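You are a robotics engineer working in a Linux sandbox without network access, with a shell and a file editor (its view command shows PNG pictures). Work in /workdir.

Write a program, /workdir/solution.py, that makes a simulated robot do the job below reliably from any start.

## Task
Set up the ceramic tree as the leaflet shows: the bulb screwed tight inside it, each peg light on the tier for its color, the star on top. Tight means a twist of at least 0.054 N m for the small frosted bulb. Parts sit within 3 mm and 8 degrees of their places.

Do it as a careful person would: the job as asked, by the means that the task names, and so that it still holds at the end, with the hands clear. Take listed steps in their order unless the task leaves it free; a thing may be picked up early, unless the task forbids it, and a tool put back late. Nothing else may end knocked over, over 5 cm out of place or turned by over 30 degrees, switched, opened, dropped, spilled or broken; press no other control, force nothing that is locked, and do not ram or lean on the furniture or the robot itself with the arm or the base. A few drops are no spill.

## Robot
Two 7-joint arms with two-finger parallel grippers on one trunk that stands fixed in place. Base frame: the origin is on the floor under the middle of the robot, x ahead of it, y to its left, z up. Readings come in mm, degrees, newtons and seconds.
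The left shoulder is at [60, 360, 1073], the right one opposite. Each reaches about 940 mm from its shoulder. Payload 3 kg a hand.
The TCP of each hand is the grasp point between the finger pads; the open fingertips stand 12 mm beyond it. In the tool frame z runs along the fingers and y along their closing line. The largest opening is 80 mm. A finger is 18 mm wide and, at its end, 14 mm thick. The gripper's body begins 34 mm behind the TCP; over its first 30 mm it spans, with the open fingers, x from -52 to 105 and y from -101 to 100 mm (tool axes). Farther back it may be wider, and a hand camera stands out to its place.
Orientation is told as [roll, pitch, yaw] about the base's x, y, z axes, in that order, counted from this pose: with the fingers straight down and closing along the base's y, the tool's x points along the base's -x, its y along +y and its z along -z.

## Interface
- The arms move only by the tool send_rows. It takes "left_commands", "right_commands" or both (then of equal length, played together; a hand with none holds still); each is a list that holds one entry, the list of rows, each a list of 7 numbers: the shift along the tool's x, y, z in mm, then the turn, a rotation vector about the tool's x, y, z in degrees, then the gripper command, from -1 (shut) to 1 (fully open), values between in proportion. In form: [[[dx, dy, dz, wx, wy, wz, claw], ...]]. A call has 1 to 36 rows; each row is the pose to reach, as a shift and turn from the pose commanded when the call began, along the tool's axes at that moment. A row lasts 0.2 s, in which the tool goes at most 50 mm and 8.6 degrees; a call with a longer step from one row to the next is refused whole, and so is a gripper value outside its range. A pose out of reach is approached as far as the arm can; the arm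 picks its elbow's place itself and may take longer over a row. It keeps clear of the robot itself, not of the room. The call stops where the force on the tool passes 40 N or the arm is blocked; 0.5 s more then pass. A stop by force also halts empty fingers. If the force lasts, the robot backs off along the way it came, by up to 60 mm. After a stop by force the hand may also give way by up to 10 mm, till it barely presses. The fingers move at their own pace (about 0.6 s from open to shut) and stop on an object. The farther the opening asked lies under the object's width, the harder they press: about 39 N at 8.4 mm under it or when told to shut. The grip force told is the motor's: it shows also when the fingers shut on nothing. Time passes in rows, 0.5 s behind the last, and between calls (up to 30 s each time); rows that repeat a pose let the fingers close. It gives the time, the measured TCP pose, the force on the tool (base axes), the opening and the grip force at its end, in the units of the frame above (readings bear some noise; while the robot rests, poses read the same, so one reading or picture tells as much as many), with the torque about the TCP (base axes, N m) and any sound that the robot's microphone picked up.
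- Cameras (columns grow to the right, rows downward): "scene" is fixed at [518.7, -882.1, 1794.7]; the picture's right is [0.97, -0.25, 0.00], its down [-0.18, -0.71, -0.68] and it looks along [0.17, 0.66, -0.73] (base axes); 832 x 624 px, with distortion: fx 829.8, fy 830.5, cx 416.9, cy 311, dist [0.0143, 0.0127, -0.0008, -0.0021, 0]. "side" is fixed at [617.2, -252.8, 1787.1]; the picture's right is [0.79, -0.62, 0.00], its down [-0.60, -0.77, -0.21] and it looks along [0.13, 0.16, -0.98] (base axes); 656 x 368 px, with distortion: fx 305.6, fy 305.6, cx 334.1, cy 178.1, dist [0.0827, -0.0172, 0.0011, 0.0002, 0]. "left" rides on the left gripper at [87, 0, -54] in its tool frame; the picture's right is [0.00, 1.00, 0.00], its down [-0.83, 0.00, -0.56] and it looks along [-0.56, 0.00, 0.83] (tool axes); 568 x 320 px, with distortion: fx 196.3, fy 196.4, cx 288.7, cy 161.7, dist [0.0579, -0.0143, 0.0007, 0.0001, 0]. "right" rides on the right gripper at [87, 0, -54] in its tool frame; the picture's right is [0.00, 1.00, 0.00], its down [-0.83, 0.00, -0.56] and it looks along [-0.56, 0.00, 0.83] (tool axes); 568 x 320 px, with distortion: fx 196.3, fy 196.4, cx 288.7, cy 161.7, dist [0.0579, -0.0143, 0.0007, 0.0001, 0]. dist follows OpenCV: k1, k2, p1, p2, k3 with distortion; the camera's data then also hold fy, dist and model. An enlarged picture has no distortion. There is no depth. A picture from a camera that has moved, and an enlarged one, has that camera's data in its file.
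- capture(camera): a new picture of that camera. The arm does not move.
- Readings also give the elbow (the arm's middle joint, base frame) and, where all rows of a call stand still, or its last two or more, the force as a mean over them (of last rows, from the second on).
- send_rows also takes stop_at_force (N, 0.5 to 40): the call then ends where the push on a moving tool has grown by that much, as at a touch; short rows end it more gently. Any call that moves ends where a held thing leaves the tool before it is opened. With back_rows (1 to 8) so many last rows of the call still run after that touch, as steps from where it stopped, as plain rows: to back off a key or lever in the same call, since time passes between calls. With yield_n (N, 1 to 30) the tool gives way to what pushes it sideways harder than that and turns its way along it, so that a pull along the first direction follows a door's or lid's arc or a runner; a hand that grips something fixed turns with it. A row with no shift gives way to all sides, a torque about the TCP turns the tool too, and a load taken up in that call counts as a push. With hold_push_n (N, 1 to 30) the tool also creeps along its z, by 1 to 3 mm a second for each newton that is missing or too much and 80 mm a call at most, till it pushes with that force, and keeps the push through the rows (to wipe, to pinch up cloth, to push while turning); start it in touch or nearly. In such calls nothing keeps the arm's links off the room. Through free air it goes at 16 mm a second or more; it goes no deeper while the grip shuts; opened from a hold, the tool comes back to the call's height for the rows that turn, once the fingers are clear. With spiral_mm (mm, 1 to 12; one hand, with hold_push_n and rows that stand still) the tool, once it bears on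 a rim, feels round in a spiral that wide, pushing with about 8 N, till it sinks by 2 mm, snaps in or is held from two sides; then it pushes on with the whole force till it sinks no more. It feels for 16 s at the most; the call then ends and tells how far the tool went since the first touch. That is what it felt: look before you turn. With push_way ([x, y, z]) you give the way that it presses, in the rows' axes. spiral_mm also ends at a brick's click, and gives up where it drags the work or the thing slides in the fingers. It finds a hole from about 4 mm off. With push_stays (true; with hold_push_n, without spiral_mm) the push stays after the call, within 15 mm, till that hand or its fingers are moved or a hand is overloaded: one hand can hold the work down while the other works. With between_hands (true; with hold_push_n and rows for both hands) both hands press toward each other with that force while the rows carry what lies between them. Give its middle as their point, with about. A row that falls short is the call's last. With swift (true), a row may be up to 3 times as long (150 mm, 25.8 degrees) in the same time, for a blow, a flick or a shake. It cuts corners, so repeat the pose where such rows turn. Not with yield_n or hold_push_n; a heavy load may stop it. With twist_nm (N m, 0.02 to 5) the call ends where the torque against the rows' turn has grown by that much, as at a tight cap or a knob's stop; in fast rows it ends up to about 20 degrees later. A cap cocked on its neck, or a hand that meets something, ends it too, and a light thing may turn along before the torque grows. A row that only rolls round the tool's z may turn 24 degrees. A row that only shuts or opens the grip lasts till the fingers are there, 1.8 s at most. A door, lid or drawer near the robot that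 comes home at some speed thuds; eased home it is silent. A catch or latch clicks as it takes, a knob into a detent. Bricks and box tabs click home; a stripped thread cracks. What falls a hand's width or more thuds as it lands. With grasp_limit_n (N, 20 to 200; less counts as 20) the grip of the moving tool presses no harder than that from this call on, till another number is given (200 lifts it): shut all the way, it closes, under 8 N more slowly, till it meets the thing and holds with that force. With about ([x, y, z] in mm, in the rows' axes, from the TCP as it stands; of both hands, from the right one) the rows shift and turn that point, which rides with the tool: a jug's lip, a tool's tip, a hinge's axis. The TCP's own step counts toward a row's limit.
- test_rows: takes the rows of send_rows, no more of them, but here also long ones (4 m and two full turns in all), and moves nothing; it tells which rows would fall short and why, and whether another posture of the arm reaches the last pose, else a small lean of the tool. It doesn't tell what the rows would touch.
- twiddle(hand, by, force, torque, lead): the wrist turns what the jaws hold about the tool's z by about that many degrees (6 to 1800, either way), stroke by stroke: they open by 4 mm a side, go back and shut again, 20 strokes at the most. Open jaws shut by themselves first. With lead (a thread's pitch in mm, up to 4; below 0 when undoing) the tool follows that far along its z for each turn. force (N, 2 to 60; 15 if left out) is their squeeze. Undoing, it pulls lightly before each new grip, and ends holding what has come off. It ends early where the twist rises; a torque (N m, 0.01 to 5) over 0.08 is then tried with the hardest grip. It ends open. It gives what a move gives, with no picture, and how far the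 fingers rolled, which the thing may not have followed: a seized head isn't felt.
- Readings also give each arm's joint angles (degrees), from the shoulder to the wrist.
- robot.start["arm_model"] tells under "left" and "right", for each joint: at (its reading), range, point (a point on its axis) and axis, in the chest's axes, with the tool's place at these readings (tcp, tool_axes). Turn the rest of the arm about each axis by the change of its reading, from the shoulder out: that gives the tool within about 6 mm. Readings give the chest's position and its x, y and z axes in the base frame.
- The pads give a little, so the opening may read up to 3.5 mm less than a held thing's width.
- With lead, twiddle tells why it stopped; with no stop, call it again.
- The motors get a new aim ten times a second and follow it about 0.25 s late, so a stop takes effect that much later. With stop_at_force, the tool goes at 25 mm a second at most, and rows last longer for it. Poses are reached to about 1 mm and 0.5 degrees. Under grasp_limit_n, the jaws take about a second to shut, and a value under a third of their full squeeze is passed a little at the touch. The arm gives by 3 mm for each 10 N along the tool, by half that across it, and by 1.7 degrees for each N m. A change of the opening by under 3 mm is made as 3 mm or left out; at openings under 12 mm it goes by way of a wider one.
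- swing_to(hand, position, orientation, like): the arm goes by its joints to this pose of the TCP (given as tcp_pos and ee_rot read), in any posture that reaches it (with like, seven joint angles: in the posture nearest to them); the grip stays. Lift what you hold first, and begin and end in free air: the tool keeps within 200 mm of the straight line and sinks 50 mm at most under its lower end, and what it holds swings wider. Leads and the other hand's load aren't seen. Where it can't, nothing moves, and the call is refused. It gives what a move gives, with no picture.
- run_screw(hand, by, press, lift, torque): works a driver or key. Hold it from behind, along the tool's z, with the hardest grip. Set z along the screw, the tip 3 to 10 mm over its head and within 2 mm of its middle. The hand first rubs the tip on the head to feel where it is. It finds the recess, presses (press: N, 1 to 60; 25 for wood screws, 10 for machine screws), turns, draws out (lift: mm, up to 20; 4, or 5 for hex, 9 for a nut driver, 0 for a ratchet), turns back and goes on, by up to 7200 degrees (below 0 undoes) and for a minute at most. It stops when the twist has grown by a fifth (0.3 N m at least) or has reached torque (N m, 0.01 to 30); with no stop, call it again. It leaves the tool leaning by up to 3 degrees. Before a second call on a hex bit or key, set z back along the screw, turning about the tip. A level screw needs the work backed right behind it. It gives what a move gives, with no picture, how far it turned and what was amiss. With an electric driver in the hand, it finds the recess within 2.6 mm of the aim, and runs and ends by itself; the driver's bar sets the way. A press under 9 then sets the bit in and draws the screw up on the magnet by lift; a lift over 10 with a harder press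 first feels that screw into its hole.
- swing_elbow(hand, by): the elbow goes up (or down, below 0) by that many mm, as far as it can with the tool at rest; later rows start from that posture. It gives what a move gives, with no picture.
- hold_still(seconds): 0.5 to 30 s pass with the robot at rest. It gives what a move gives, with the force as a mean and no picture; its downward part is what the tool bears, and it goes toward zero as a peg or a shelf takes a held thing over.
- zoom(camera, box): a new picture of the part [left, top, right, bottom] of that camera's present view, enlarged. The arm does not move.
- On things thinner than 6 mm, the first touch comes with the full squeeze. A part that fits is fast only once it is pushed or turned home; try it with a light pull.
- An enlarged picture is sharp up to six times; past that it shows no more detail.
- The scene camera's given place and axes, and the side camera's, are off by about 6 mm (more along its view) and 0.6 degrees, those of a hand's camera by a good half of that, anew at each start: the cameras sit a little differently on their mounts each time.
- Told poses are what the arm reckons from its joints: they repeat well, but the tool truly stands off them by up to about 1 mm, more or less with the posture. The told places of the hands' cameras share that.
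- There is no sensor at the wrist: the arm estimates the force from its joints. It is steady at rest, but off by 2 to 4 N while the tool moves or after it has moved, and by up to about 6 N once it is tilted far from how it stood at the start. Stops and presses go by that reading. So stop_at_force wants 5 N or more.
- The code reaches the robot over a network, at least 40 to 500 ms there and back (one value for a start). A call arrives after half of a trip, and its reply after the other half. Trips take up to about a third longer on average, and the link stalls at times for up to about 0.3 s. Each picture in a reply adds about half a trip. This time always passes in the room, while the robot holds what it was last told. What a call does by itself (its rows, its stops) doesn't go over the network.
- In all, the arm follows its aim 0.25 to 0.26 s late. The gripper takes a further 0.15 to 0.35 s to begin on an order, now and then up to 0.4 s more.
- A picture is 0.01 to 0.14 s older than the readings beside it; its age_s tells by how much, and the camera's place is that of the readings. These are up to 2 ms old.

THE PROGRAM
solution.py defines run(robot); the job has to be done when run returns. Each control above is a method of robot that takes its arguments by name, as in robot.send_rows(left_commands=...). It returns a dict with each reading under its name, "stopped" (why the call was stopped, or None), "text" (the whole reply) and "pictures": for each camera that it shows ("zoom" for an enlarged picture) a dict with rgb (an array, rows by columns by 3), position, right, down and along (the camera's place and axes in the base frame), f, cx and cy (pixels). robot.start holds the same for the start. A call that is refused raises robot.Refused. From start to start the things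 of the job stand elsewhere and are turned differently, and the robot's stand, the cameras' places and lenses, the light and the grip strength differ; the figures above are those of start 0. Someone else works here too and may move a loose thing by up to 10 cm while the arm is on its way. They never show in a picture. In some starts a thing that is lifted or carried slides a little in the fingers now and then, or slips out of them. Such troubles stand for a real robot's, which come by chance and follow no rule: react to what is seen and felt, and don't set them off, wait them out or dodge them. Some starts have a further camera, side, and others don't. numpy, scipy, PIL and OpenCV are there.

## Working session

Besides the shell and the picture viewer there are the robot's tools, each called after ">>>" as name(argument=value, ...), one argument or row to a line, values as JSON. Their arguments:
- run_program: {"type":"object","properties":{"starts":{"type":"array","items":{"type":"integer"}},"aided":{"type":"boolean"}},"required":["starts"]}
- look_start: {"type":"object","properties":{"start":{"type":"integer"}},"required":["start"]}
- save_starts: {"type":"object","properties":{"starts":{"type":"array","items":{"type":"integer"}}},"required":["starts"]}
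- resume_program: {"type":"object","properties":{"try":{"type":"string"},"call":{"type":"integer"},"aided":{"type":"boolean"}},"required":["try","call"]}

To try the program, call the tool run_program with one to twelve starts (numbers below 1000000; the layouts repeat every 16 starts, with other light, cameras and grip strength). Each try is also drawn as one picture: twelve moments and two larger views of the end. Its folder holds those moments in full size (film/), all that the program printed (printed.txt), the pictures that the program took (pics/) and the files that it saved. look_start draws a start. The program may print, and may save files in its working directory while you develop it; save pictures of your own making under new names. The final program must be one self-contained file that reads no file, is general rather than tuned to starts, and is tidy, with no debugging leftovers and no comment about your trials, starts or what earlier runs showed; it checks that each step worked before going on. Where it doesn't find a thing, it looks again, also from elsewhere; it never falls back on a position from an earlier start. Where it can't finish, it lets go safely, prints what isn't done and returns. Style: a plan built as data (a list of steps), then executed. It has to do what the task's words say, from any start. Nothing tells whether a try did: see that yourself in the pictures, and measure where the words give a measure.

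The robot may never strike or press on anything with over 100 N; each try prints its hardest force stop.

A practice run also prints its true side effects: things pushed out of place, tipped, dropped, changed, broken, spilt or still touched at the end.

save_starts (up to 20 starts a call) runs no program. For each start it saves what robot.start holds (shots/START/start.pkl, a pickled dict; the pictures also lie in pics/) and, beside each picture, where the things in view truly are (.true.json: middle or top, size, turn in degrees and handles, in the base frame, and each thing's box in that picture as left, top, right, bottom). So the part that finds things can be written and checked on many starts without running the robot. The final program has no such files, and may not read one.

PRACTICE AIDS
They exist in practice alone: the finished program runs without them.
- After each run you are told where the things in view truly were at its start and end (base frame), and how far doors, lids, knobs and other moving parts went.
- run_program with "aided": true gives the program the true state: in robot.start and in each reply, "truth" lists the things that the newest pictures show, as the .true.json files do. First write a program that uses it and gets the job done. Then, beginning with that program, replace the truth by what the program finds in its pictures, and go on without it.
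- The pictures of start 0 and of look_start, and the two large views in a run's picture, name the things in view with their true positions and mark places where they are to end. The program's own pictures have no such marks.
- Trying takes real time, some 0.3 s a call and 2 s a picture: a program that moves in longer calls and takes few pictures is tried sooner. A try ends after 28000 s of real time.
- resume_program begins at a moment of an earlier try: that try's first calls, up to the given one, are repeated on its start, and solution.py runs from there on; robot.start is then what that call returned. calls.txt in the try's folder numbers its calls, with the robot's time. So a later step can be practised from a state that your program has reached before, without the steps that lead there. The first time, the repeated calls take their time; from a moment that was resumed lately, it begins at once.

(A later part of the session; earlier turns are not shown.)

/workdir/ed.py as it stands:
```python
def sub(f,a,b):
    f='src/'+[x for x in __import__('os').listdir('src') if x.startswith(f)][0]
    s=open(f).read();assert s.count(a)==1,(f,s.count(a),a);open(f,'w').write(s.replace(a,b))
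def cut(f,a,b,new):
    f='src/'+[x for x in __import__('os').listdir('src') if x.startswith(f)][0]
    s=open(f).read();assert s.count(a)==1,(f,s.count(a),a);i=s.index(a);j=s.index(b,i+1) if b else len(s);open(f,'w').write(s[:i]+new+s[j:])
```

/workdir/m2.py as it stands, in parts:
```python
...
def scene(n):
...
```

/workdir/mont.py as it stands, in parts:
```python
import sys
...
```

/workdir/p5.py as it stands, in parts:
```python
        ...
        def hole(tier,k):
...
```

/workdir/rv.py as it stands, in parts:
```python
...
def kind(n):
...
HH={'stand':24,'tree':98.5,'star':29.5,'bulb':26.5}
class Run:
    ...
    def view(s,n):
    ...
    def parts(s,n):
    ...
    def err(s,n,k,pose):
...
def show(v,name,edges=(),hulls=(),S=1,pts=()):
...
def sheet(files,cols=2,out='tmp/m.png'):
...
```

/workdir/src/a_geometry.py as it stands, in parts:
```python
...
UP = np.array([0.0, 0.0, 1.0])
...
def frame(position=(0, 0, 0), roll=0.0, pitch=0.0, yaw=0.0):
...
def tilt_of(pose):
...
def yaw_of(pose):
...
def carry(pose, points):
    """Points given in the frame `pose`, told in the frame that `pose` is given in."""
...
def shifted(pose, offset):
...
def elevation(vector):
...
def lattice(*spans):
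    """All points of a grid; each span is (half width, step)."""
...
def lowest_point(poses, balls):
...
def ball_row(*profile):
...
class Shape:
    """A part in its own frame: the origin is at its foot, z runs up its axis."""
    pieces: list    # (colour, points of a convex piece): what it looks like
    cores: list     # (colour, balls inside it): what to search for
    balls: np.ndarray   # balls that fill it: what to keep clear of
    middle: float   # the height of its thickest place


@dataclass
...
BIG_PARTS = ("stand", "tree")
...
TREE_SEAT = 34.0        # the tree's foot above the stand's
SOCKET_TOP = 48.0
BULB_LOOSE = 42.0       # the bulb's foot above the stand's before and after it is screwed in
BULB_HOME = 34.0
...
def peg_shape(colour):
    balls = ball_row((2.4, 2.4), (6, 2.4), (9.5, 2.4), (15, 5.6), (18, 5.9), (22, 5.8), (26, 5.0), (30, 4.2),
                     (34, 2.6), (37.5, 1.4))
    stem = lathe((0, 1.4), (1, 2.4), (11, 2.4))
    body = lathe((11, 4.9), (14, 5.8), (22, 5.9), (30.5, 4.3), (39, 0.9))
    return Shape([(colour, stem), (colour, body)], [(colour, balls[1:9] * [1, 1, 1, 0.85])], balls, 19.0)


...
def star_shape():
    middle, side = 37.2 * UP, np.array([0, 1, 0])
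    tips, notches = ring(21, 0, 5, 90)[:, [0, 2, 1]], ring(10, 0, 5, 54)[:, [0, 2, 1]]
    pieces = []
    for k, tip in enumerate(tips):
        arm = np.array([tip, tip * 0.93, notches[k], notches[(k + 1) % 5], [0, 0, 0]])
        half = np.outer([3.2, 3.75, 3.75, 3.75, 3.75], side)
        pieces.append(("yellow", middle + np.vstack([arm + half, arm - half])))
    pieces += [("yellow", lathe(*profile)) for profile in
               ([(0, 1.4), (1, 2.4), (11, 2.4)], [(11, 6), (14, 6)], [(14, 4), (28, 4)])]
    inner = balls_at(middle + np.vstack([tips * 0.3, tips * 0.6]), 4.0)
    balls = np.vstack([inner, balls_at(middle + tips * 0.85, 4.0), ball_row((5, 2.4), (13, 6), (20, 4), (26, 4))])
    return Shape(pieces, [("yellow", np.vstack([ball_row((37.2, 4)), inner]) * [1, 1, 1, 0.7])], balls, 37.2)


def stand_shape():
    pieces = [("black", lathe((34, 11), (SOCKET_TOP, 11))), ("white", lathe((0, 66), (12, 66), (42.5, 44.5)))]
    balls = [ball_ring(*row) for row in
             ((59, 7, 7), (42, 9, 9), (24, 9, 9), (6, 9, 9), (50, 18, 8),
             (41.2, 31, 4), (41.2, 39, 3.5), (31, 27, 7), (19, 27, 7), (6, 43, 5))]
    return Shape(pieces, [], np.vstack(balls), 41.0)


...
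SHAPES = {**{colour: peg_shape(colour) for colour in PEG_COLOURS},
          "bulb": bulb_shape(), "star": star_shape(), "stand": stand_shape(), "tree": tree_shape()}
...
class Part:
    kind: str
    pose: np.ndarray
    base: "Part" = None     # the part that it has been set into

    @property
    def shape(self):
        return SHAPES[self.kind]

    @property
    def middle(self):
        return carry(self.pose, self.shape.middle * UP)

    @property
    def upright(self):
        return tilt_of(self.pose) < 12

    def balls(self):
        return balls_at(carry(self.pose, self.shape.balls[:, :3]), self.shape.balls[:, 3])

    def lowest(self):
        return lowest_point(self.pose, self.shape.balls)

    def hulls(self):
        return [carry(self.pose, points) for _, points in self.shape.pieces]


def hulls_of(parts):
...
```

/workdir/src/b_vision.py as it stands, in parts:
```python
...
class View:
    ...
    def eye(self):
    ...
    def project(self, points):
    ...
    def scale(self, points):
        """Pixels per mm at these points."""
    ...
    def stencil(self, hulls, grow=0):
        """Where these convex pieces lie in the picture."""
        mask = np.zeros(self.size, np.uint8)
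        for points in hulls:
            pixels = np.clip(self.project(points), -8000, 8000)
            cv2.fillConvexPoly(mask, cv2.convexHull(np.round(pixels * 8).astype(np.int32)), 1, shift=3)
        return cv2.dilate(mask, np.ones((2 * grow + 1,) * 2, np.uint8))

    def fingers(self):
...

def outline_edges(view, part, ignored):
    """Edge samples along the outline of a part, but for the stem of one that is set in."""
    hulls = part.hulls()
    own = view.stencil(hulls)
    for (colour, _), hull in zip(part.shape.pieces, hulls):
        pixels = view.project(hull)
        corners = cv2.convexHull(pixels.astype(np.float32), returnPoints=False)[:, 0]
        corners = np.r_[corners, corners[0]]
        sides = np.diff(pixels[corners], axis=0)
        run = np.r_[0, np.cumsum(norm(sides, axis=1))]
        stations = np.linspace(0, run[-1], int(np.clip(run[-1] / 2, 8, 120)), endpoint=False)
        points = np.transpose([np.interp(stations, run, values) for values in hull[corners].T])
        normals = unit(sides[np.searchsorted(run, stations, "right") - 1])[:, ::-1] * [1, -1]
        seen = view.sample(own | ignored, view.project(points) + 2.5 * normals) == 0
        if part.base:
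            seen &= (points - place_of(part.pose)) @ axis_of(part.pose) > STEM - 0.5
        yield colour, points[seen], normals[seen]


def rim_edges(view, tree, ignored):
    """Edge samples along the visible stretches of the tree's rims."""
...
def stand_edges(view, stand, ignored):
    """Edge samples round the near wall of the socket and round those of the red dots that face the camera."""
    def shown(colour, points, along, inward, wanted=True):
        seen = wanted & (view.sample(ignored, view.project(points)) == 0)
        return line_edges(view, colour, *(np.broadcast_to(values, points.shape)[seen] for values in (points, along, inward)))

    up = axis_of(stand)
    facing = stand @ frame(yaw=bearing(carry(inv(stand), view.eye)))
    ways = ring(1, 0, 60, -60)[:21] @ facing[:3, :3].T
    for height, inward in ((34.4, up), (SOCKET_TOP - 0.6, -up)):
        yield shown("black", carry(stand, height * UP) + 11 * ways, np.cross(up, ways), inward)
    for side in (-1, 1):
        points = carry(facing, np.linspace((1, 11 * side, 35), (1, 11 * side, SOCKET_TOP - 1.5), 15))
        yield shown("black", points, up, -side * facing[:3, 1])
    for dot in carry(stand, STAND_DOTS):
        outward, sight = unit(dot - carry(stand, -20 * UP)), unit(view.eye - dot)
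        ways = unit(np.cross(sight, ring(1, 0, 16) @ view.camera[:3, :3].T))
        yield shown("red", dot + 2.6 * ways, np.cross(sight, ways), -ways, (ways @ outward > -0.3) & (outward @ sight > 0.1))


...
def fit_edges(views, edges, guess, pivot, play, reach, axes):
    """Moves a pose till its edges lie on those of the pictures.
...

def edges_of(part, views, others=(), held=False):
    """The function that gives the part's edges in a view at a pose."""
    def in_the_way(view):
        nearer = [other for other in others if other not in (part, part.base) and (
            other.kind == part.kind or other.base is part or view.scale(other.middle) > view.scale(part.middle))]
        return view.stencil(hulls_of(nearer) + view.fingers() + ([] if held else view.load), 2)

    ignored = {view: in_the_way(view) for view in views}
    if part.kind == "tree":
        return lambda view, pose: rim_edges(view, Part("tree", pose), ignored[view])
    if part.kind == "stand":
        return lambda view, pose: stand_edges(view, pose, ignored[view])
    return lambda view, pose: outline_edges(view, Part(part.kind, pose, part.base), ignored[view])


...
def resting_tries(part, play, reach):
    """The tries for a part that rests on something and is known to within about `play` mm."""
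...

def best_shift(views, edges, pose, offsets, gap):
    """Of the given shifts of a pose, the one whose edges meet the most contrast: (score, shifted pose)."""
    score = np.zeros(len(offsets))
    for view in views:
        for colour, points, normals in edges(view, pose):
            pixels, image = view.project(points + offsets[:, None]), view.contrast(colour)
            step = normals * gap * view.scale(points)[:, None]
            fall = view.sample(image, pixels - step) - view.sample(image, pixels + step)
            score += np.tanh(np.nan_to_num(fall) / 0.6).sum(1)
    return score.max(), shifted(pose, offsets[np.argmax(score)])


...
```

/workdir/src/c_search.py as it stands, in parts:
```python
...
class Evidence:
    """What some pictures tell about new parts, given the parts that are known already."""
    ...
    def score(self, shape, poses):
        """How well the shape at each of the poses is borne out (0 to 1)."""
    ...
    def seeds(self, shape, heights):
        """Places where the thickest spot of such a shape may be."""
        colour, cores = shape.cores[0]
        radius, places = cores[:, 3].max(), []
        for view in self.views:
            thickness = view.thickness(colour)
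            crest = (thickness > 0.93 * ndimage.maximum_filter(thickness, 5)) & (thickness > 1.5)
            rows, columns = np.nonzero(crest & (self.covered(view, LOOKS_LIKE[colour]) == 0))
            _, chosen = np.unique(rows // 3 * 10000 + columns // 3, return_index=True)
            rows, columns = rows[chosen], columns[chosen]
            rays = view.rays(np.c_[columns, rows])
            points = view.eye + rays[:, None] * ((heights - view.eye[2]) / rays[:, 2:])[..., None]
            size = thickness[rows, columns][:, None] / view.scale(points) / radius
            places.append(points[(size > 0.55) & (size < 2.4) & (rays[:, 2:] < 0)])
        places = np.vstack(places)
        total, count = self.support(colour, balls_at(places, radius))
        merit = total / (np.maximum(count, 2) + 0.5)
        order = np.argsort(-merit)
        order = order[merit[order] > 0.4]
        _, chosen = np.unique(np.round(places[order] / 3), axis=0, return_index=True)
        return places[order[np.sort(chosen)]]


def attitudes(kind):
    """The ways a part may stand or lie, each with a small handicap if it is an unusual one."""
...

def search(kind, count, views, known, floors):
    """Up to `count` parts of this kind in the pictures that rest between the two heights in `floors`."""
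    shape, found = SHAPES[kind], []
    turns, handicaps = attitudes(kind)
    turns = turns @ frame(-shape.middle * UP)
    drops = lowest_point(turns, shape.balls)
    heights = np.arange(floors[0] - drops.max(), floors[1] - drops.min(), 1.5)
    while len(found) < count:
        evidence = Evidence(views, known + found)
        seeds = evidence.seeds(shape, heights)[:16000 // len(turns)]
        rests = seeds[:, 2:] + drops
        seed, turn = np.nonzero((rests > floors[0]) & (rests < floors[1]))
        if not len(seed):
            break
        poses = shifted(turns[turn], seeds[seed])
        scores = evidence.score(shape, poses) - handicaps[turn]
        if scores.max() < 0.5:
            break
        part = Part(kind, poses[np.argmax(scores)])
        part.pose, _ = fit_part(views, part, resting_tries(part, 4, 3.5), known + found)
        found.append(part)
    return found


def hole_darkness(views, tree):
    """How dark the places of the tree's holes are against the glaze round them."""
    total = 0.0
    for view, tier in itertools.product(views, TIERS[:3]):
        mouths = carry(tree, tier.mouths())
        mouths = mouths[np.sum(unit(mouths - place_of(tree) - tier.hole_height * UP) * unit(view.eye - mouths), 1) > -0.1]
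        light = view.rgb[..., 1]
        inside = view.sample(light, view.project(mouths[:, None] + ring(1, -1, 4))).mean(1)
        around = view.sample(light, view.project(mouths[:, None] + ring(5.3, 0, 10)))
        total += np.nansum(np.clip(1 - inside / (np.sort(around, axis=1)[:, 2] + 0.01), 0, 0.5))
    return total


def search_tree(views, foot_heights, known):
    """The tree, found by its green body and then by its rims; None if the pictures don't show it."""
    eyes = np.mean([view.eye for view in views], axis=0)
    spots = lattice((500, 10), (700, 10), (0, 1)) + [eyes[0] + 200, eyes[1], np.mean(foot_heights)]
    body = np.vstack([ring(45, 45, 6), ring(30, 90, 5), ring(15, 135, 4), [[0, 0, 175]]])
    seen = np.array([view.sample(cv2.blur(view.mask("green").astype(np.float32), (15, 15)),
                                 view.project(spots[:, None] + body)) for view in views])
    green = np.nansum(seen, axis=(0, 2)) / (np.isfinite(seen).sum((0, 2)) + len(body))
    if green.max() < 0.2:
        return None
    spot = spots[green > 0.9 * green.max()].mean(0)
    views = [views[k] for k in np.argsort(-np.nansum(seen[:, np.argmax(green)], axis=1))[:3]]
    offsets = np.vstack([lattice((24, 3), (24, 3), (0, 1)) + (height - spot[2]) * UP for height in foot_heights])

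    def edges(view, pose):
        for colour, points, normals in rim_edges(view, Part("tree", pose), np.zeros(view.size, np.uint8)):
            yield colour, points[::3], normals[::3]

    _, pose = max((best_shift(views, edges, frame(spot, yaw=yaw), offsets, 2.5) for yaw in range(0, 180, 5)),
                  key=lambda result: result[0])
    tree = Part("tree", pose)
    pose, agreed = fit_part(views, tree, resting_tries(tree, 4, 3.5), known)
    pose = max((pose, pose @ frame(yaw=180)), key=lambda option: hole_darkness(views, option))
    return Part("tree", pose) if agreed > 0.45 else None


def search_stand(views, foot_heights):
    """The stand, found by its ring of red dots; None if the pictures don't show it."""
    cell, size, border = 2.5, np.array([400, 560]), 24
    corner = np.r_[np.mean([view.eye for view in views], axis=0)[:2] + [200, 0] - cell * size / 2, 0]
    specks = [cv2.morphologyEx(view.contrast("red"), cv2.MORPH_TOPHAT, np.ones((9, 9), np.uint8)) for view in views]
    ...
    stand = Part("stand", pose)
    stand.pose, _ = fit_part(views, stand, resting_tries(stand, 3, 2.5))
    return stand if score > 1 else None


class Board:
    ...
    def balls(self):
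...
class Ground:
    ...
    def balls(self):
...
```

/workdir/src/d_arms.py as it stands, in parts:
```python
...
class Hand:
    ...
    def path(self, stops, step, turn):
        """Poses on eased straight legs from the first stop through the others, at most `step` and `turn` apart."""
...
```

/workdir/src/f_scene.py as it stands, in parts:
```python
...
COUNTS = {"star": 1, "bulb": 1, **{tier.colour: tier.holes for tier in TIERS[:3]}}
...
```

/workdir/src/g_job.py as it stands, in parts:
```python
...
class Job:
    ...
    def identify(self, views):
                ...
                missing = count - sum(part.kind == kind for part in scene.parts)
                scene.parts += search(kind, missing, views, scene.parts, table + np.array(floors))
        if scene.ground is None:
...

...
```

View /workdir/tmp/m.png

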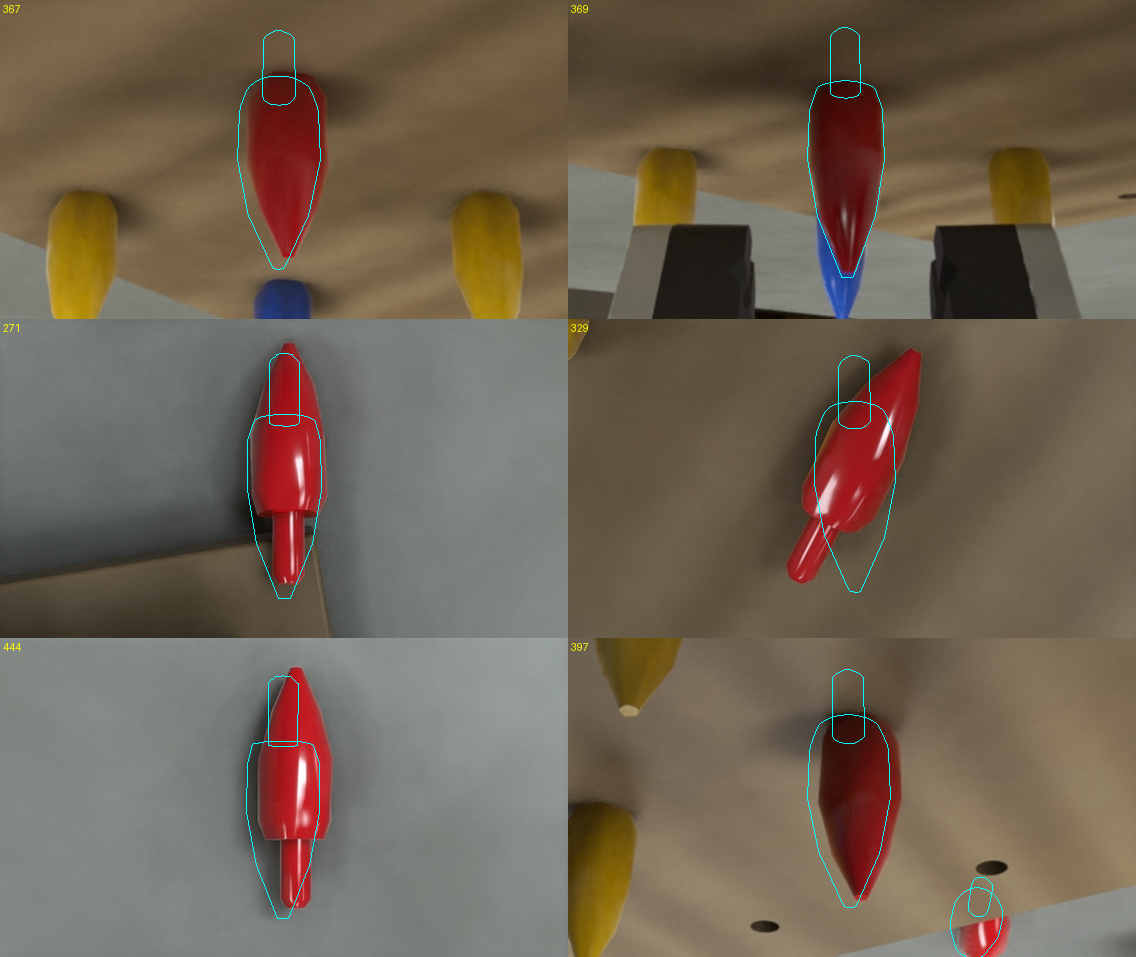

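```bash
cd /workdir; python - <<'E'
from ed import *
# geometry
sub('a','''    middle: float   # the height of its thickest place
''','''    middle: float   # the height of its thickest place
    lookalikes: tuple = ()      # turns after which it looks much the same from afar
''')
sub('a','''[(colour, balls[1:9] * [1, 1, 1, 0.85])], balls, 19.0)''','''[(colour, balls[1:9] * [1, 1, 1, 0.85])], balls, 19.0,
                 (frame(39 * UP, roll=180),))''')
sub('a','''    return Shape(pieces, [("yellow", np.vstack([ball_row((37.2, 4)), inner]) * [1, 1, 1, 0.7])], balls, 37.2)''',
'''    cores = [("yellow", np.vstack([ball_row((37.2, 4)), inner]) * [1, 1, 1, 0.7])]
    return Shape(pieces, cores, balls, 37.2, [frame(middle, pitch=72 * k) @ frame(-middle) for k in range(1, 5)])''')
sub('a','''    base: "Part" = None     # the part that it has been set into
''','''    base: "Part" = None     # the part that it has been set into
    examined: bool = False  # whether it was looked at closely where it is now
''')
# vision
sub('b','''        for points in hulls:
            pixels = np.clip(self.project(points), -8000, 8000)
            cv2.fillConvexPoly(''','''        for points in hulls:
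            pixels = np.clip(self.project(points[self.scale(points) < self.f / 5]), -8000, 8000)
            if len(pixels):
                cv2.fillConvexPoly(''')
sub('b','''def outline_edges(view, part, ignored):
    """Edge samples along the outline of a part, but for the stem of one that is set in."""''','''def outline_edges(view, part, ignored, sunk):
    """Edge samples along the outline of a part, but for its stem if that is sunk in a hole."""''')
sub('b','''        if part.base:
            seen &=''','''        if sunk:
            seen &=''')
sub('b','''    for height, inward in ((34.4, up), (SOCKET_TOP - 0.6, -up)):
        yield shown("black", carry(stand, height * UP) + 11 * ways, np.cross(up, ways), inward)
    for side in (-1, 1):
        points = carry(facing, np.linspace((1, 11 * side, 35), (1, 11 * side, SOCKET_TOP - 1.5), 15))
        yield shown("black", points, up, -side * facing[:3, 1])
''','''    slope = np.tan(np.radians(elevation(carry(inv(stand), view.eye) - RIM_TOP * UP)))
    for height, inward in ((34.4, up), (SOCKET_TOP - 0.6, -up)):
        yield shown("black", carry(stand, height * UP) + 11 * ways, np.cross(up, ways), inward,
                    height > RIM_TOP + 2.5 - 25 * slope)
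    for side in (-1, 1):
        points = np.linspace((1, 11 * side, 35), (1, 11 * side, SOCKET_TOP - 1.5), 15)
        yield shown("black", carry(facing, points), up, -side * facing[:3, 1], points[:, 2] > RIM_TOP + 1.5 - 36 * slope)
''')
sub('a','SOCKET_TOP = 48.0\n','RIM_TOP, SOCKET_TOP = 42.5, 48.0\n')
sub('a','(42.5, 44.5)))]','(RIM_TOP, 44.5)))]')
cut('b','def edges_of(','def best_shift','''def edges_of(part, views, others=(), held=False, sunk=False):
    """The function that gives the part's edges in a view at a pose."""
    def in_the_way(view):
        nearer = [other for other in others if other not in (part, part.base) and (
            other.kind == part.kind or other.base is part or view.scale(other.middle) > view.scale(part.middle))]
        return view.stencil(hulls_of(nearer) + view.fingers() + ([] if held else view.load), 2)

    ignored = {view: in_the_way(view) for view in views}
    if part.kind == "tree":
        return lambda view, pose: rim_edges(view, Part("tree", pose), ignored[view])
    if part.kind == "stand":
        return lambda view, pose: stand_edges(view, pose, ignored[view])
    return lambda view, pose: outline_edges(view, Part(part.kind, pose), ignored[view], sunk)


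@dataclass
class Guess:
    """Where a fit begins.  The play is along the part's own axes, for a held part along the tool's."""
    pose: np.ndarray
    play: tuple
    reach: float
    handicap: float = 0.0


def fit_part(views, part, guesses, others=(), held=False, sunk=False):
    """The part's pose as the pictures show it, and how well they agree."""
    edges, fits = edges_of(part, views, others, held, sunk), []
    for guess in guesses:
        pose, agreed = fit_edges(views, edges, guess.pose, carry(guess.pose, part.shape.middle * UP),
                                 np.array(guess.play, float), guess.reach, (views[0].tool if held else guess.pose)[:3, :3])
        fits.append((agreed - guess.handicap, pose, agreed))
    return max(fits, key=lambda fit: fit[0])[1:]


def resting_guesses(part, play, reach):
    """The guesses for a part that rests on something and is known to within about `play` mm."""
    pose, shifts = part.pose, (play, play, play)
    if part.kind == "stand":
        return [Guess(pose @ frame(yaw=turn), (play, play, min(play, 1.5), 0, 0, 2), reach, abs(turn) / 200)
                for turn in (0, 6, -6, 12, -12)]
    if part.kind == "tree":
        return [Guess(pose, (*shifts, lean, lean, play), reach, handicap) for lean, handicap in ((0.2, 0), (3, 0.1))]
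    twist = 2 * play * (part.kind == "star")
    if part.upright:
        leans = ((0, 0),) if part.base else ((0, 0), (10, 0.15))
        return [Guess(pose, (*shifts, lean, lean, twist), reach, handicap) for lean, handicap in leans]
    turns = () if part.examined else part.shape.lookalikes
    return [Guess(pose @ turn, (*shifts, 3 * play, 3 * play, twist), reach) for turn in (np.eye(4), *turns)]


def in_a_hole(part, table):
    return tilt_of(part.pose) < 25 and part.pose[2, 3] > table + 5


''')
# search
cut('c','def search(kind, count','def hole_darkness','''def search(kind, count, views, known, table, floors):
    """Up to `count` small parts of this kind in the pictures that rest between two heights over the table."""
    shape, found = SHAPES[kind], []
    turns, handicaps = attitudes(kind)
    turns = turns @ frame(-shape.middle * UP)
    drops = lowest_point(turns, shape.balls) - table
    heights = np.arange(floors[0] - drops.max(), floors[1] - drops.min(), 1.5)
    while len(found) < count:
        evidence = Evidence(views, known + found)
        seeds = evidence.seeds(shape, heights)[:16000 // len(turns)]
        rests = seeds[:, 2:] + drops
        seed, turn = np.nonzero((rests > floors[0]) & (rests < floors[1]))
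        if not len(seed):
            break
        poses = shifted(turns[turn], seeds[seed])
        scores = evidence.score(shape, poses) - handicaps[turn]
        if scores.max() < 0.5:
            break
        part = Part(kind, poses[np.argmax(scores)])
        part.pose, _ = fit_part(views, part, resting_guesses(part, 4, 3.5), known + found, sunk=in_a_hole(part, table))
        found.append(part)
    return found


def search_near(views, part, others, table):
    """A stand-in for the part where close views show it, if it has moved a little; None if they don't show it."""
    if part.kind in BIG_PARTS:
        edges, offsets = edges_of(part, views, others), lattice((18, 2), (18, 2), (0, 1))
        results = [best_shift(views, edges, part.pose @ frame(yaw=turn), offsets, 1.5) for turn in np.arange(-15, 15, 2.5)]
        return Part(part.kind, max(results, key=lambda result: result[0])[1])
    floor = part.lowest() - table
    known = [other for other in others if other is not part]
    return next(iter(search(part.kind, 1, views, known, table, (-3, max(floor, 0) + 5))), None)


''')
sub('c','resting_tries(tree, 4, 3.5)','resting_guesses(tree, 4, 3.5)')
sub('c','resting_tries(stand, 3, 2.5)','resting_guesses(stand, 3, 2.5)')
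sub('g','search(kind, missing, views, scene.parts, table + np.array(floors))','search(kind, missing, views, scene.parts, table, floors)')
E
cat > t33.py <<'E'
from rv import *
def locate(part,views,P,table,reach=5,play=2):
    def fit(like): return fit_part(views,part,resting_guesses(like,play,reach),P,sunk=in_a_hole(like,table))
    a=fit(part);t=time.time();f=search_near(views,part,P,table);return a,(fit(f) if f else (part.pose,0)),time.time()-t
for r,N,k in (('017_start12',[367],'red'),('017_start12',[367,369],'red'),('017_start6',[397],'red'),('017_start3',[271],'red'),('017_start3',[329],'red'),('017_start3',[444],'red'),('017_start3',[463],'red'),('017_start7',[539],'red'),
   ('017_start7',[41],'bulb'),('017_start6',[74],'bulb'),('017_start7',[125],'bulb'),('017_start7',[157,159],'stand'),('017_start7',[213,215],'stand'),('017_start6',[103,105],'stand'),('017_start6',[103],'stand'),('017_start6',[216],'tree')):
    R=Run(r);V=[R.view(n) for n in N];P=R.parts(N[0]);table=R.d['ground']['height']
    part=min([p for p in P if p.kind==k],key=lambda p:norm(V[0].project(p.middle)-[284,160]))
    a,b,t=locate(part,V,P,table)
    print(r,N,k,*['| q %.2f err %s tilt %.0f'%(q,R.err(N[-1],k,p),tilt_of(p)) for p,q in (a,b)],'%.1fs'%t)
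E
python t33.py
```

```text
017_start12 [367] red | q 0.88 err [ 0.2 -0.8  1. ] tilt 0 | q 0.00 err [-2.3 -0.1  3.8] tilt 0 0.0s
017_start12 [367, 369] red | q 0.74 err [ 0.6 -1.1  0.8] tilt 0 | q 0.38 err [-4.4  3.6  7.3] tilt 68 0.2s
017_start6 [397] red | q 0.68 err [0.7 1.3 1.2] tilt 0 | q 0.00 err [ 1.1 -1.4  3.1] tilt 0 0.0s
017_start3 [271] red | q 0.97 err [-0.1 -0.1  2.3] tilt 113 | q 0.00 err [1.  2.2 1.6] tilt 71 0.0s
017_start3 [329] red | q 0.93 err [ 1.1 -1.8  5.4] tilt 122 | q 0.00 err [ 0.5 -0.1  2.9] tilt 43 0.0s
017_start3 [444] red | q 0.96 err [ 0.1 -0.4  1.3] tilt 97 | q 0.00 err [2.1 1.6 0.4] tilt 87 0.0s
017_start3 [463] red | q 1.00 err [-0.2 -0.7  6.4] tilt 106 | q 0.00 err [ 0.1 -0.4  6.1] tilt 59 0.0s
017_start7 [539] red | q 0.97 err [-0.3 -0.6  0.5] tilt 85 | q 0.00 err [1.  0.3 0.6] tilt 92 0.0s
017_start7 [41] bulb | q 0.08 err [-17.7  13.8  -0.1] tilt 88 | q 0.00 err [-12.8   8.9   1.3] tilt 90 0.0s
017_start6 [74] bulb | q 0.24 err [-5.2  1.5  6.7] tilt 82 | q 0.00 err [-7.2 -1.7  0.5] tilt 90 0.0s
017_start7 [125] bulb | q 0.85 err [-0.8 -0.3  0.1] tilt 0 | q 0.00 err [-1.2 -0.6  0.7] tilt 0 0.0s
017_start7 [157, 159] stand | q 0.38 err [ 0.3  1.1 10.5] tilt 0 | q 0.83 err [ 0.5  1.5 -1.3] tilt 0 0.4s
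017_start7 [213, 215] stand | q 0.11 err [15.9 20.5  1.5] tilt 0 | q 0.92 err [ 0.4  1.9 -1.2] tilt 0 0.4s
017_start6 [103, 105] stand | q 0.71 err [-0.9  3.3  5.1] tilt 0 | q 0.47 err [  7.3 -10.8   2.2] tilt 0 0.3s
017_start6 [103] stand | q 0.81 err [ 2.4 -2.3  0.7] tilt 0 | q 0.38 err [ 10.3 -15.9   4.2] tilt 0 0.2s
017_start6 [216] tree | q 0.90 err [ 3.  -1.1 -0. ] tilt 0 | q 0.90 err [ 3.1 -1.3 -0.1] tilt 0 0.1s
```

```bash
cd /workdir; python - <<'E'
from ed import *
sub('c','merit = total / (np.maximum(count, 2) + 0.5)','merit = total / (np.maximum(count, min(2, len(self.views))) + 0.5)')
E
python t33.py | cut -d'|' -f1,3 | head -11; python - <<'E'
from rv import *
R=Run('017_start6');F=[]
V=[R.view(n) for n in (103,105)];P=R.parts(105);part=[p for p in P if p.kind=='stand'][0]
print(R.err(105,'stand',part.pose))
e=edges_of(part,V,P)
for v in V: F.append(show(v,f'a{v.n}',edges=list(e(v,part.pose))))
pose,q=fit_part(V,part,resting_guesses(part,1,2.5),P)
for v in V: F.append(show(v,f'b{v.n}',edges=list(e(v,pose))))
sheet(F)
E
```

```text
017_start12 [367] red | q 0.89 err [ 1.8 -2.4 -0.4] tilt 0 0.1s
017_start12 [367, 369] red | q 0.38 err [-4.4  3.6  7.3] tilt 68 0.1s
017_start6 [397] red | q 0.67 err [ 1.8  3.3 -0.2] tilt 0 0.1s
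017_start3 [271] red | q 0.95 err [-0.1 -0.8  5.9] tilt 118 0.1s
017_start3 [329] red | q 0.58 err [ 1.  -2.2  4.6] tilt 35 0.1s
017_start3 [444] red | q 0.28 err [ 0.5  2.1 19.2] tilt 0 0.1s
017_start3 [463] red | q 0.28 err [ 0.2 -4.5  3.5] tilt 0 0.1s
017_start7 [539] red | q 0.36 err [-0.7  2.2 11.4] tilt 0 0.1s
017_start7 [41] bulb | q 0.94 err [ 1.4  3.1 -0. ] tilt 89 0.1s
017_start6 [74] bulb | q 0.98 err [-1.3  0.7  2. ] tilt 92 0.1s
017_start7 [125] bulb | q 0.00 err [-1.2 -0.6  0.7] tilt 0 0.0s
[ 2.  -1.7  1.2]
```

View /workdir/tmp/m.png

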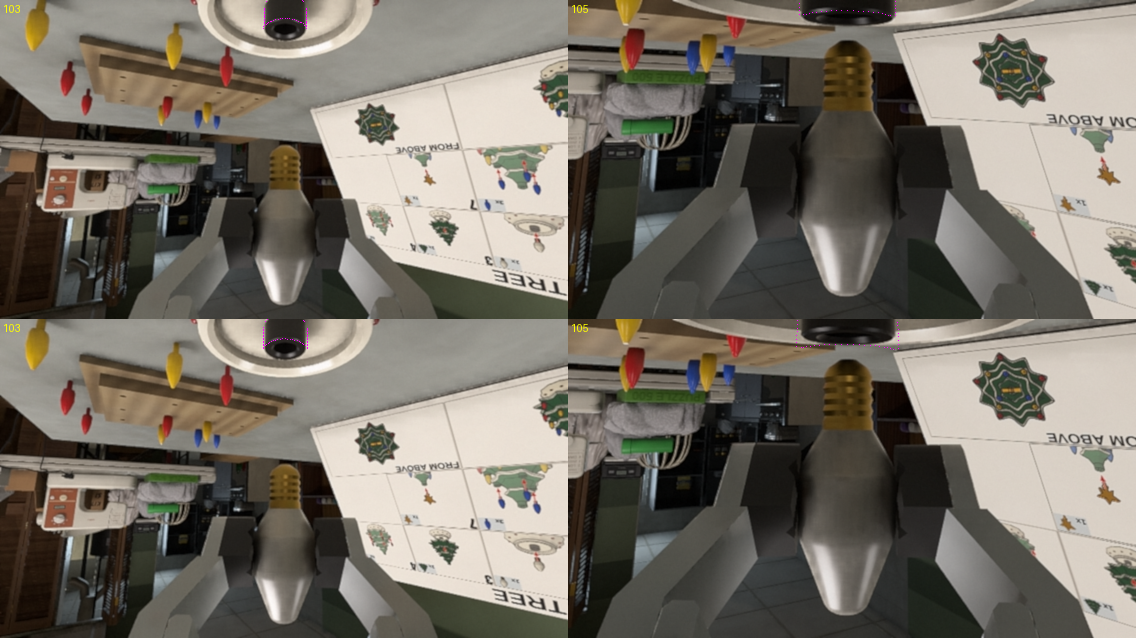

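```bash
cd /workdir; cat > bench.py <<'E'
from rv import *
import re
def cases(runs,who,kinds):
    for r in runs:
        R=Run(r)
        for l in open(R.dir+'/dbg.txt'):
            m=re.search(r'fit (\w+) (\w+) \[([\d, ]+)\]',l)
            if m and m[1] in who and m[2] in kinds:
                N=list(map(int,m[3].split(',')));V=[R.view(n) for n in N];P=R.parts(N[-1]);v=V[-1]
                c=[p for p in P if p.kind==m[2]]
                part=P[v.e['held']] if m[1]=='check_load' else min(c,key=lambda p:norm(v.project(p.middle)-[284,160])+1e3*(v.scale(p.middle)>v.f/5))
                yield R,N,V,P,part
RUNS=[os.path.basename(d) for d in sorted(glob.glob('runs/017*'))]
E
cat > t34.py <<'E'
from bench import *
import rv
C=list(cases(RUNS,['locate'],['stand']))
F=[show(V[-1],f's{k}',S=.5) for k,(R,N,V,P,part) in enumerate(C)];print(len(C));sheet(F[::2][:20],4)
E
python t34.py
```

```text
35
```

View /workdir/tmp/m.png

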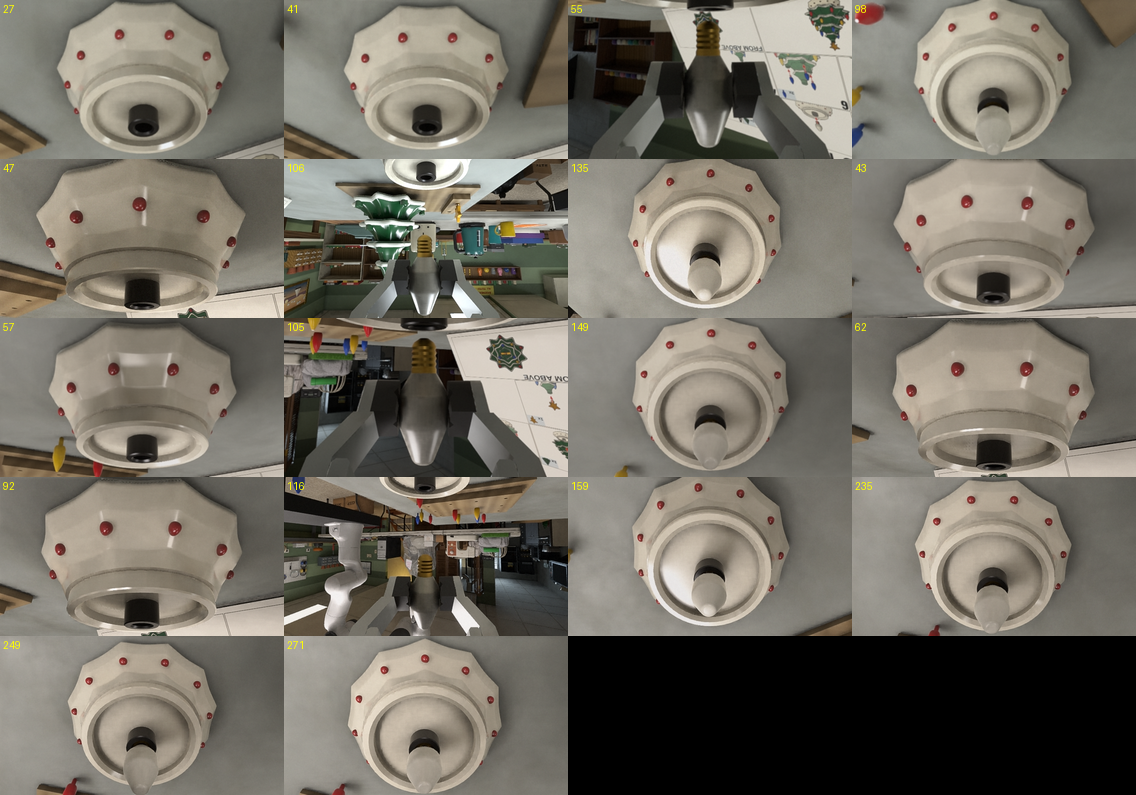

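```bash
cd /workdir; cat > t35.py <<'E'
from bench import *
E=[]
for R,N,V,P,part in cases(RUNS,['locate'],['stand']):
    t=[t for t in V[-1].e['truth'] if 'stand' in t['name']][0]['centre']
    part.pose=frame(np.array(t)-[0,0,24]+np.random.RandomState(N[-1]).randn(3)*[1.5,1.5,1],yaw=yaw_of(part.pose))
    p,q=fit_part(V,part,resting_guesses(part,2,4),P)
    if q<.7:
        p2,q2=fit_part(V,part,resting_guesses(search_near(V,part,P,750),2,4),P)
        if q2-.1>q: p,q=p2,-q2
    e=R.err(N[-1],'stand',p);E.append([*e,abs(q)])
    if abs(q)<.7 or q<0 or norm(e)>2.6: print(R.dir[-7:],N,'q %.2f'%q,e)
E=np.array(E);np.set_printoptions(precision=2);print(E.mean(0),E.std(0))
E
python t35.py; python - <<'E'
from ed import *
cut('b','''    for height, inward in ((34.4, up), (SOCKET_TOP''','    for side in (-1, 1):','''    yield shown("black", carry(stand, 34.4 * UP) + 11 * ways, np.cross(up, ways), up, slope > 0.42)
    yield shown("black", carry(stand, (SOCKET_TOP - 0.3) * UP) - 10.7 * ways, np.cross(up, ways), ways - up)
''')
sub('b','round the near wall of the socket','round the socket')
E
python t35.py
```

```text
start12 [53] q 0.82 [ 2.1 -1.9 -0.4]
start12 [53, 55] q 0.69 [-3.2  1.2  3.5]
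_start3 [106, 108] q 0.75 [ 0.8 -3.4  3.9]
_start3 [133, 135] q 0.84 [-0.8 -2.5 -1.1]
_start6 [57] q 0.91 [ 2.2 -2.   0. ]
_start6 [103] q 0.81 [ 2.1 -1.9  1.1]
_start6 [103, 105] q 0.72 [-1.   3.3  5.1]
_start6 [144, 146] q 0.86 [ 0.4 -2.6 -1.1]
_start7 [116] q 0.83 [-1.8 -1.9 -0.5]
[ 0.39 -0.49 -0.13  0.84] [1.06 1.56 1.45 0.06]
start12 [53] q 1.00 [ 2.2 -1.9 -0.3]
_start3 [133, 135] q 0.97 [-0.8 -2.5 -1.2]
_start6 [57] q 0.93 [ 2.1 -1.8  0.2]
_start6 [103] q 0.98 [ 1.8 -1.6  1.3]
_start6 [103, 105] q 0.99 [ 2.6 -2.5  0.7]
_start6 [144, 146] q 0.97 [ 0.4 -2.5 -1.1]
_start7 [116] q 0.92 [-1.9 -2.1  0.9]
_start7 [116, 118] q 0.85 [-2.4 -3.4  0.2]
[ 0.54 -0.66 -0.3   0.96] [0.96 1.42 0.82 0.04]
```

```bash
cd /workdir; python - <<'E'
from ed import *
sub('c','''        part = Part(kind, poses[np.argmax(scores)])
        part.pose, _ = fit_part(views, part, resting_guesses(part, 4, 3.5), known + found, sunk=in_a_hole(part, table))
        found.append(part)
    return found
''','''        order = np.argsort(-scores)
        _, firsts = np.unique(tilt_of(poses[order]).round(), return_index=True)
        options = []
        for k in order[np.sort(firsts)]:
            if scores[k] > scores.max() - 0.2 and all(merit < scores[k] + 0.9 for merit, _ in options):
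                part = Part(kind, poses[k])
                part.pose, agreed = fit_resting(views, part, known + found, table, 4, 3.5)
                options.append((scores[k] + agreed, part))
        found.append(max(options, key=lambda option: option[0])[1])
    return found
''')
cut('b','def resting_guesses(','def best_shift','''def resting_guesses(part, play, reach):
    pose, shifts = part.pose, (play, play, play)
    if part.kind == "stand":
        return [Guess(pose @ frame(yaw=turn), (play, play, min(play, 1.5), 0, 0, 2), reach, abs(turn) / 200)
                for turn in (0, 6, -6, 12, -12)]
    if part.kind == "tree":
        return [Guess(pose, (*shifts, lean, lean, play), reach, handicap) for lean, handicap in ((0.2, 0), (3, 0.1))]
    twist = 2 * play * (part.kind == "star")
    if part.upright:
        leans = ((0, 0),) if part.base else ((0, 0), (10, 0.15))
        return [Guess(pose, (*shifts, lean, lean, twist), reach, handicap) for lean, handicap in leans]
    turns = () if part.examined else part.shape.lookalikes
    return [Guess(pose @ turn, (*shifts, 3 * play, 3 * play, twist), reach) for turn in (np.eye(4), *turns)]


def fit_resting(views, part, others, table, play, reach, like=None):
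    """The fit for a part that rests on something, within about `play` mm of where it, or else `like`, is."""
    like = like or part
    sunk = tilt_of(like.pose) < 25 and like.pose[2, 3] > table + 5
    return fit_part(views, part, resting_guesses(like, play, reach), others, sunk=sunk)


''')
sub('c','''    pose, agreed = fit_part(views, tree, resting_guesses(tree, 4, 3.5), known)''','''    pose, agreed = fit_resting(views, tree, known, foot_heights[0], 4, 3.5)''')
sub('c','''fit_part(views, stand, resting_guesses(stand, 3, 2.5))''','''fit_resting(views, stand, (), pose[2, 3], 3, 2.5)''')
s=open('t33.py').read()
s=s.replace("fit_part(views,part,resting_guesses(like,play,reach),P,sunk=in_a_hole(like,table))","fit_resting(views,part,P,table,play,reach,like)")
open('t33.py','w').write(s)
E
python t33.py | cut -d'|' -f1,3 | head -11
cat > t36.py <<'E'
from rv import *
import re
for r in sys.argv[1:]:
    R=Run(r);N=sorted(R.e);L=open(R.dir+'/dbg.txt').read()
    ends=[int(x) for x in re.findall(r'\[ *(\d+) +[\d.]+\] IDENTIFY',L)];seen=set()
    for e in ends:
        k=N.index(e);V=[R.view(n) for n in N[k-5:k+1]];P=R.parts(e);table=R.d['ground']['height']
        T={(t['name'],tuple(t['centre'])):t for v in V for t in v.e['truth']}.values()
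        sig=tuple(sorted(tuple(t['centre']) for t in T if t['tilt']>10))
        if sig in seen or not P: continue
        seen.add(sig)
        K=[p for p in P if p.base or p.kind in BIG_PARTS];t0=time.time();n0=len(K)
        for fl in ((-6,28),(28,230)):
            for kd,c in COUNTS.items(): K+=search(kd,c-sum(p.kind==kd for p in K),V,K,table,fl)
        o=[]
        for p in K[n0:]:
            c=carry(p.pose,HH.get(p.kind,19.5)*UP);t=min([t for t in T if kind(t['name'])==p.kind],key=lambda t:norm(c-t['centre']))
            if t['tilt']>10 or not p.upright or norm(c-t['centre'])>5: o.append(f"{p.kind} {c-t['centre']} {tilt_of(p.pose):.0f}/{t['tilt']}")
        print(r[-7:],e,len(K),'%.0fs'%(time.time()-t0),*o,sep='  ')
E
(python t36.py 017_start3 017_start6 > tmp/a.txt 2>&1 & python t36.py 017_start7 017_start12 > tmp/b.txt 2>&1; wait); cat tmp/a.txt tmp/b.txt
```

```text
017_start12 [367] red | q 0.89 err [ 1.8 -2.4 -0.4] tilt 0 0.1s
017_start12 [367, 369] red | q 0.74 err [ 0.6 -1.2  0.7] tilt 0 0.2s
017_start6 [397] red | q 0.67 err [ 1.8  3.3 -0.2] tilt 0 0.1s
017_start3 [271] red | q 0.94 err [ 0.1  1.1 -3.5] tilt 95 0.1s
017_start3 [329] red | q 0.95 err [0.3 0.  1.3] tilt 91 0.1s
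017_start3 [444] red | q 0.95 err [ 0.1 -0.4  0.7] tilt 96 0.1s
017_start3 [463] red | q 0.98 err [-0.3 -0.3 -0.2] tilt 91 0.1s
017_start7 [539] red | q 0.97 err [-0.3 -0.6  0.3] tilt 85 0.1s
017_start7 [41] bulb | q 0.94 err [ 1.4  3.1 -0. ] tilt 89 0.1s
017_start6 [74] bulb | q 0.98 err [-1.3  0.7  2. ] tilt 92 0.1s
017_start7 [125] bulb | q 0.00 err [-1.2 -0.6  0.7] tilt 0 0.0s
_start3  192  16  2s  red [-1.   0.1  4.7] 96/95  yellow [-2.6  0.4  4.7] 0/0  blue [-1.9  0.4  5.7] 0/0
_start3  229  16  2s  red [0.8 1.2 1.5] 95/93  red [-0.7 -0.3  4.5] 95/95  yellow [-0.3 -0.4  7.4] 0/0
_start3  268  16  2s  red [0.9 1.4 1.3] 111/109  red [0.7 1.2 1.9] 98/93  red [-0.9 -0.4  4.7] 95/95  yellow [-2.2  0.3  6.5] 0/0  yellow [-2.4  0.   4.6] 0/0  blue [-1.9  0.1  5.4] 0/0  blue [-0.8  1.3  3.3] 15/0
_start3  326  16  2s  red [2.  1.3 0.4] 94/93  red [1.  1.6 1.5] 110/109  red [0.9 1.4 1.8] 93/93  red [-0.6 -0.2  5.1] 97/95  yellow [ 0.1 -0.   6.4] 0/0
_start3  383  16  2s  red [0.8 1.4 1.4] 110/109  red [1.8 1.  0.5] 93/93  red [0.7 1.4 0.6] 96/95  red [0.8 1.2 1.5] 93/93  red [-0.9 -0.   4.8] 97/95  yellow [-2.5  0.3  4.9] 0/0  blue [-1.4  0.4  5.1] 0/0
_start3  441  16  2s  red [1.2 1.5 0.7] 110/109  red [ 2.1  0.8 -0.3] 94/93  red [ 1.5  1.2 -0.5] 96/95  red [0.7 0.8 0.9] 94/93  red [-0.8 -0.2  4.7] 95/95  yellow [-2.5  0.3  6.3] 0/0  yellow [-2.6  0.3  4.7] 0/0
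_start3  518  16  2s  red [0.8 1.2 0.9] 110/109  red [1.9 1.  0.3] 93/93  red [ 1.3  1.5 -0.1] 96/95  red [0.7 0.9 1.7] 94/93  red [-0.8 -0.3  4.8] 96/95  yellow [-2.3  0.3  6.9] 0/0  yellow [-0.4 -0.2  7.2] 0/0  blue [-1.   1.4  4.8] 0/0
_start6  90  16  2s  bulb [ 0.9  0.2 -0.6] 89/90  blue [ 1.1 -1.6  2.4] 171/0
_start6  127  16  2s  blue [ 1.1 -1.6  2.5] 171/0
_start6  203  16  2s  red [ 2.5 -0.9 -1. ] 93/93  blue [ 0.9 -1.7  2.7] 170/0
_start6  394  16  2s  red [ 2.6 -1.  -1.3] 92/93  red [ 21.6 -22.2 -38.7] 0/25
_start7  56  16  2s  bulb [1.7 0.5 0.3] 89/90
_start7  141  16  2s
_start7  326  16  2s  red [ 0.6 -0.7 -0.1] 92/93
_start7  363  16  2s  red [ 0.7 -0.7 -0.1] 92/93  red [ 0.7 -0.2  0.1] 95/95
_start7  414  16  2s  red [ 0.8 -0.7  0.1] 93/93  red [ 0.7 -0.3  0.2] 95/95  red [ 1.1 -0.2  1.6] 87/87
_start7  476  16  2s  red [ 0.5 -0.9  0.2] 92/93  red [ 0.6 -0.4  0.2] 95/95  red [0.8 0.4 1.1] 92/93  red [ 1.2 -0.1  1.1] 88/87
_start7  536  16  1s  red [ 0.7 -0.7  0.4] 93/93  red [0.7 0.5 1.6] 92/93  red [ 1.  -0.2  1.7] 86/87
start12  78  16  2s
start12  265  16  2s  red [-2.5 -1.1  1.7] 87/87
start12  324  16  1s  red [-3.4 -1.5  0.9] 98/93
start12  363  16  1s  red [-2.3  0.3  2.1] 93/93  red [-0.6 -1.9  0.7] 101/93
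```

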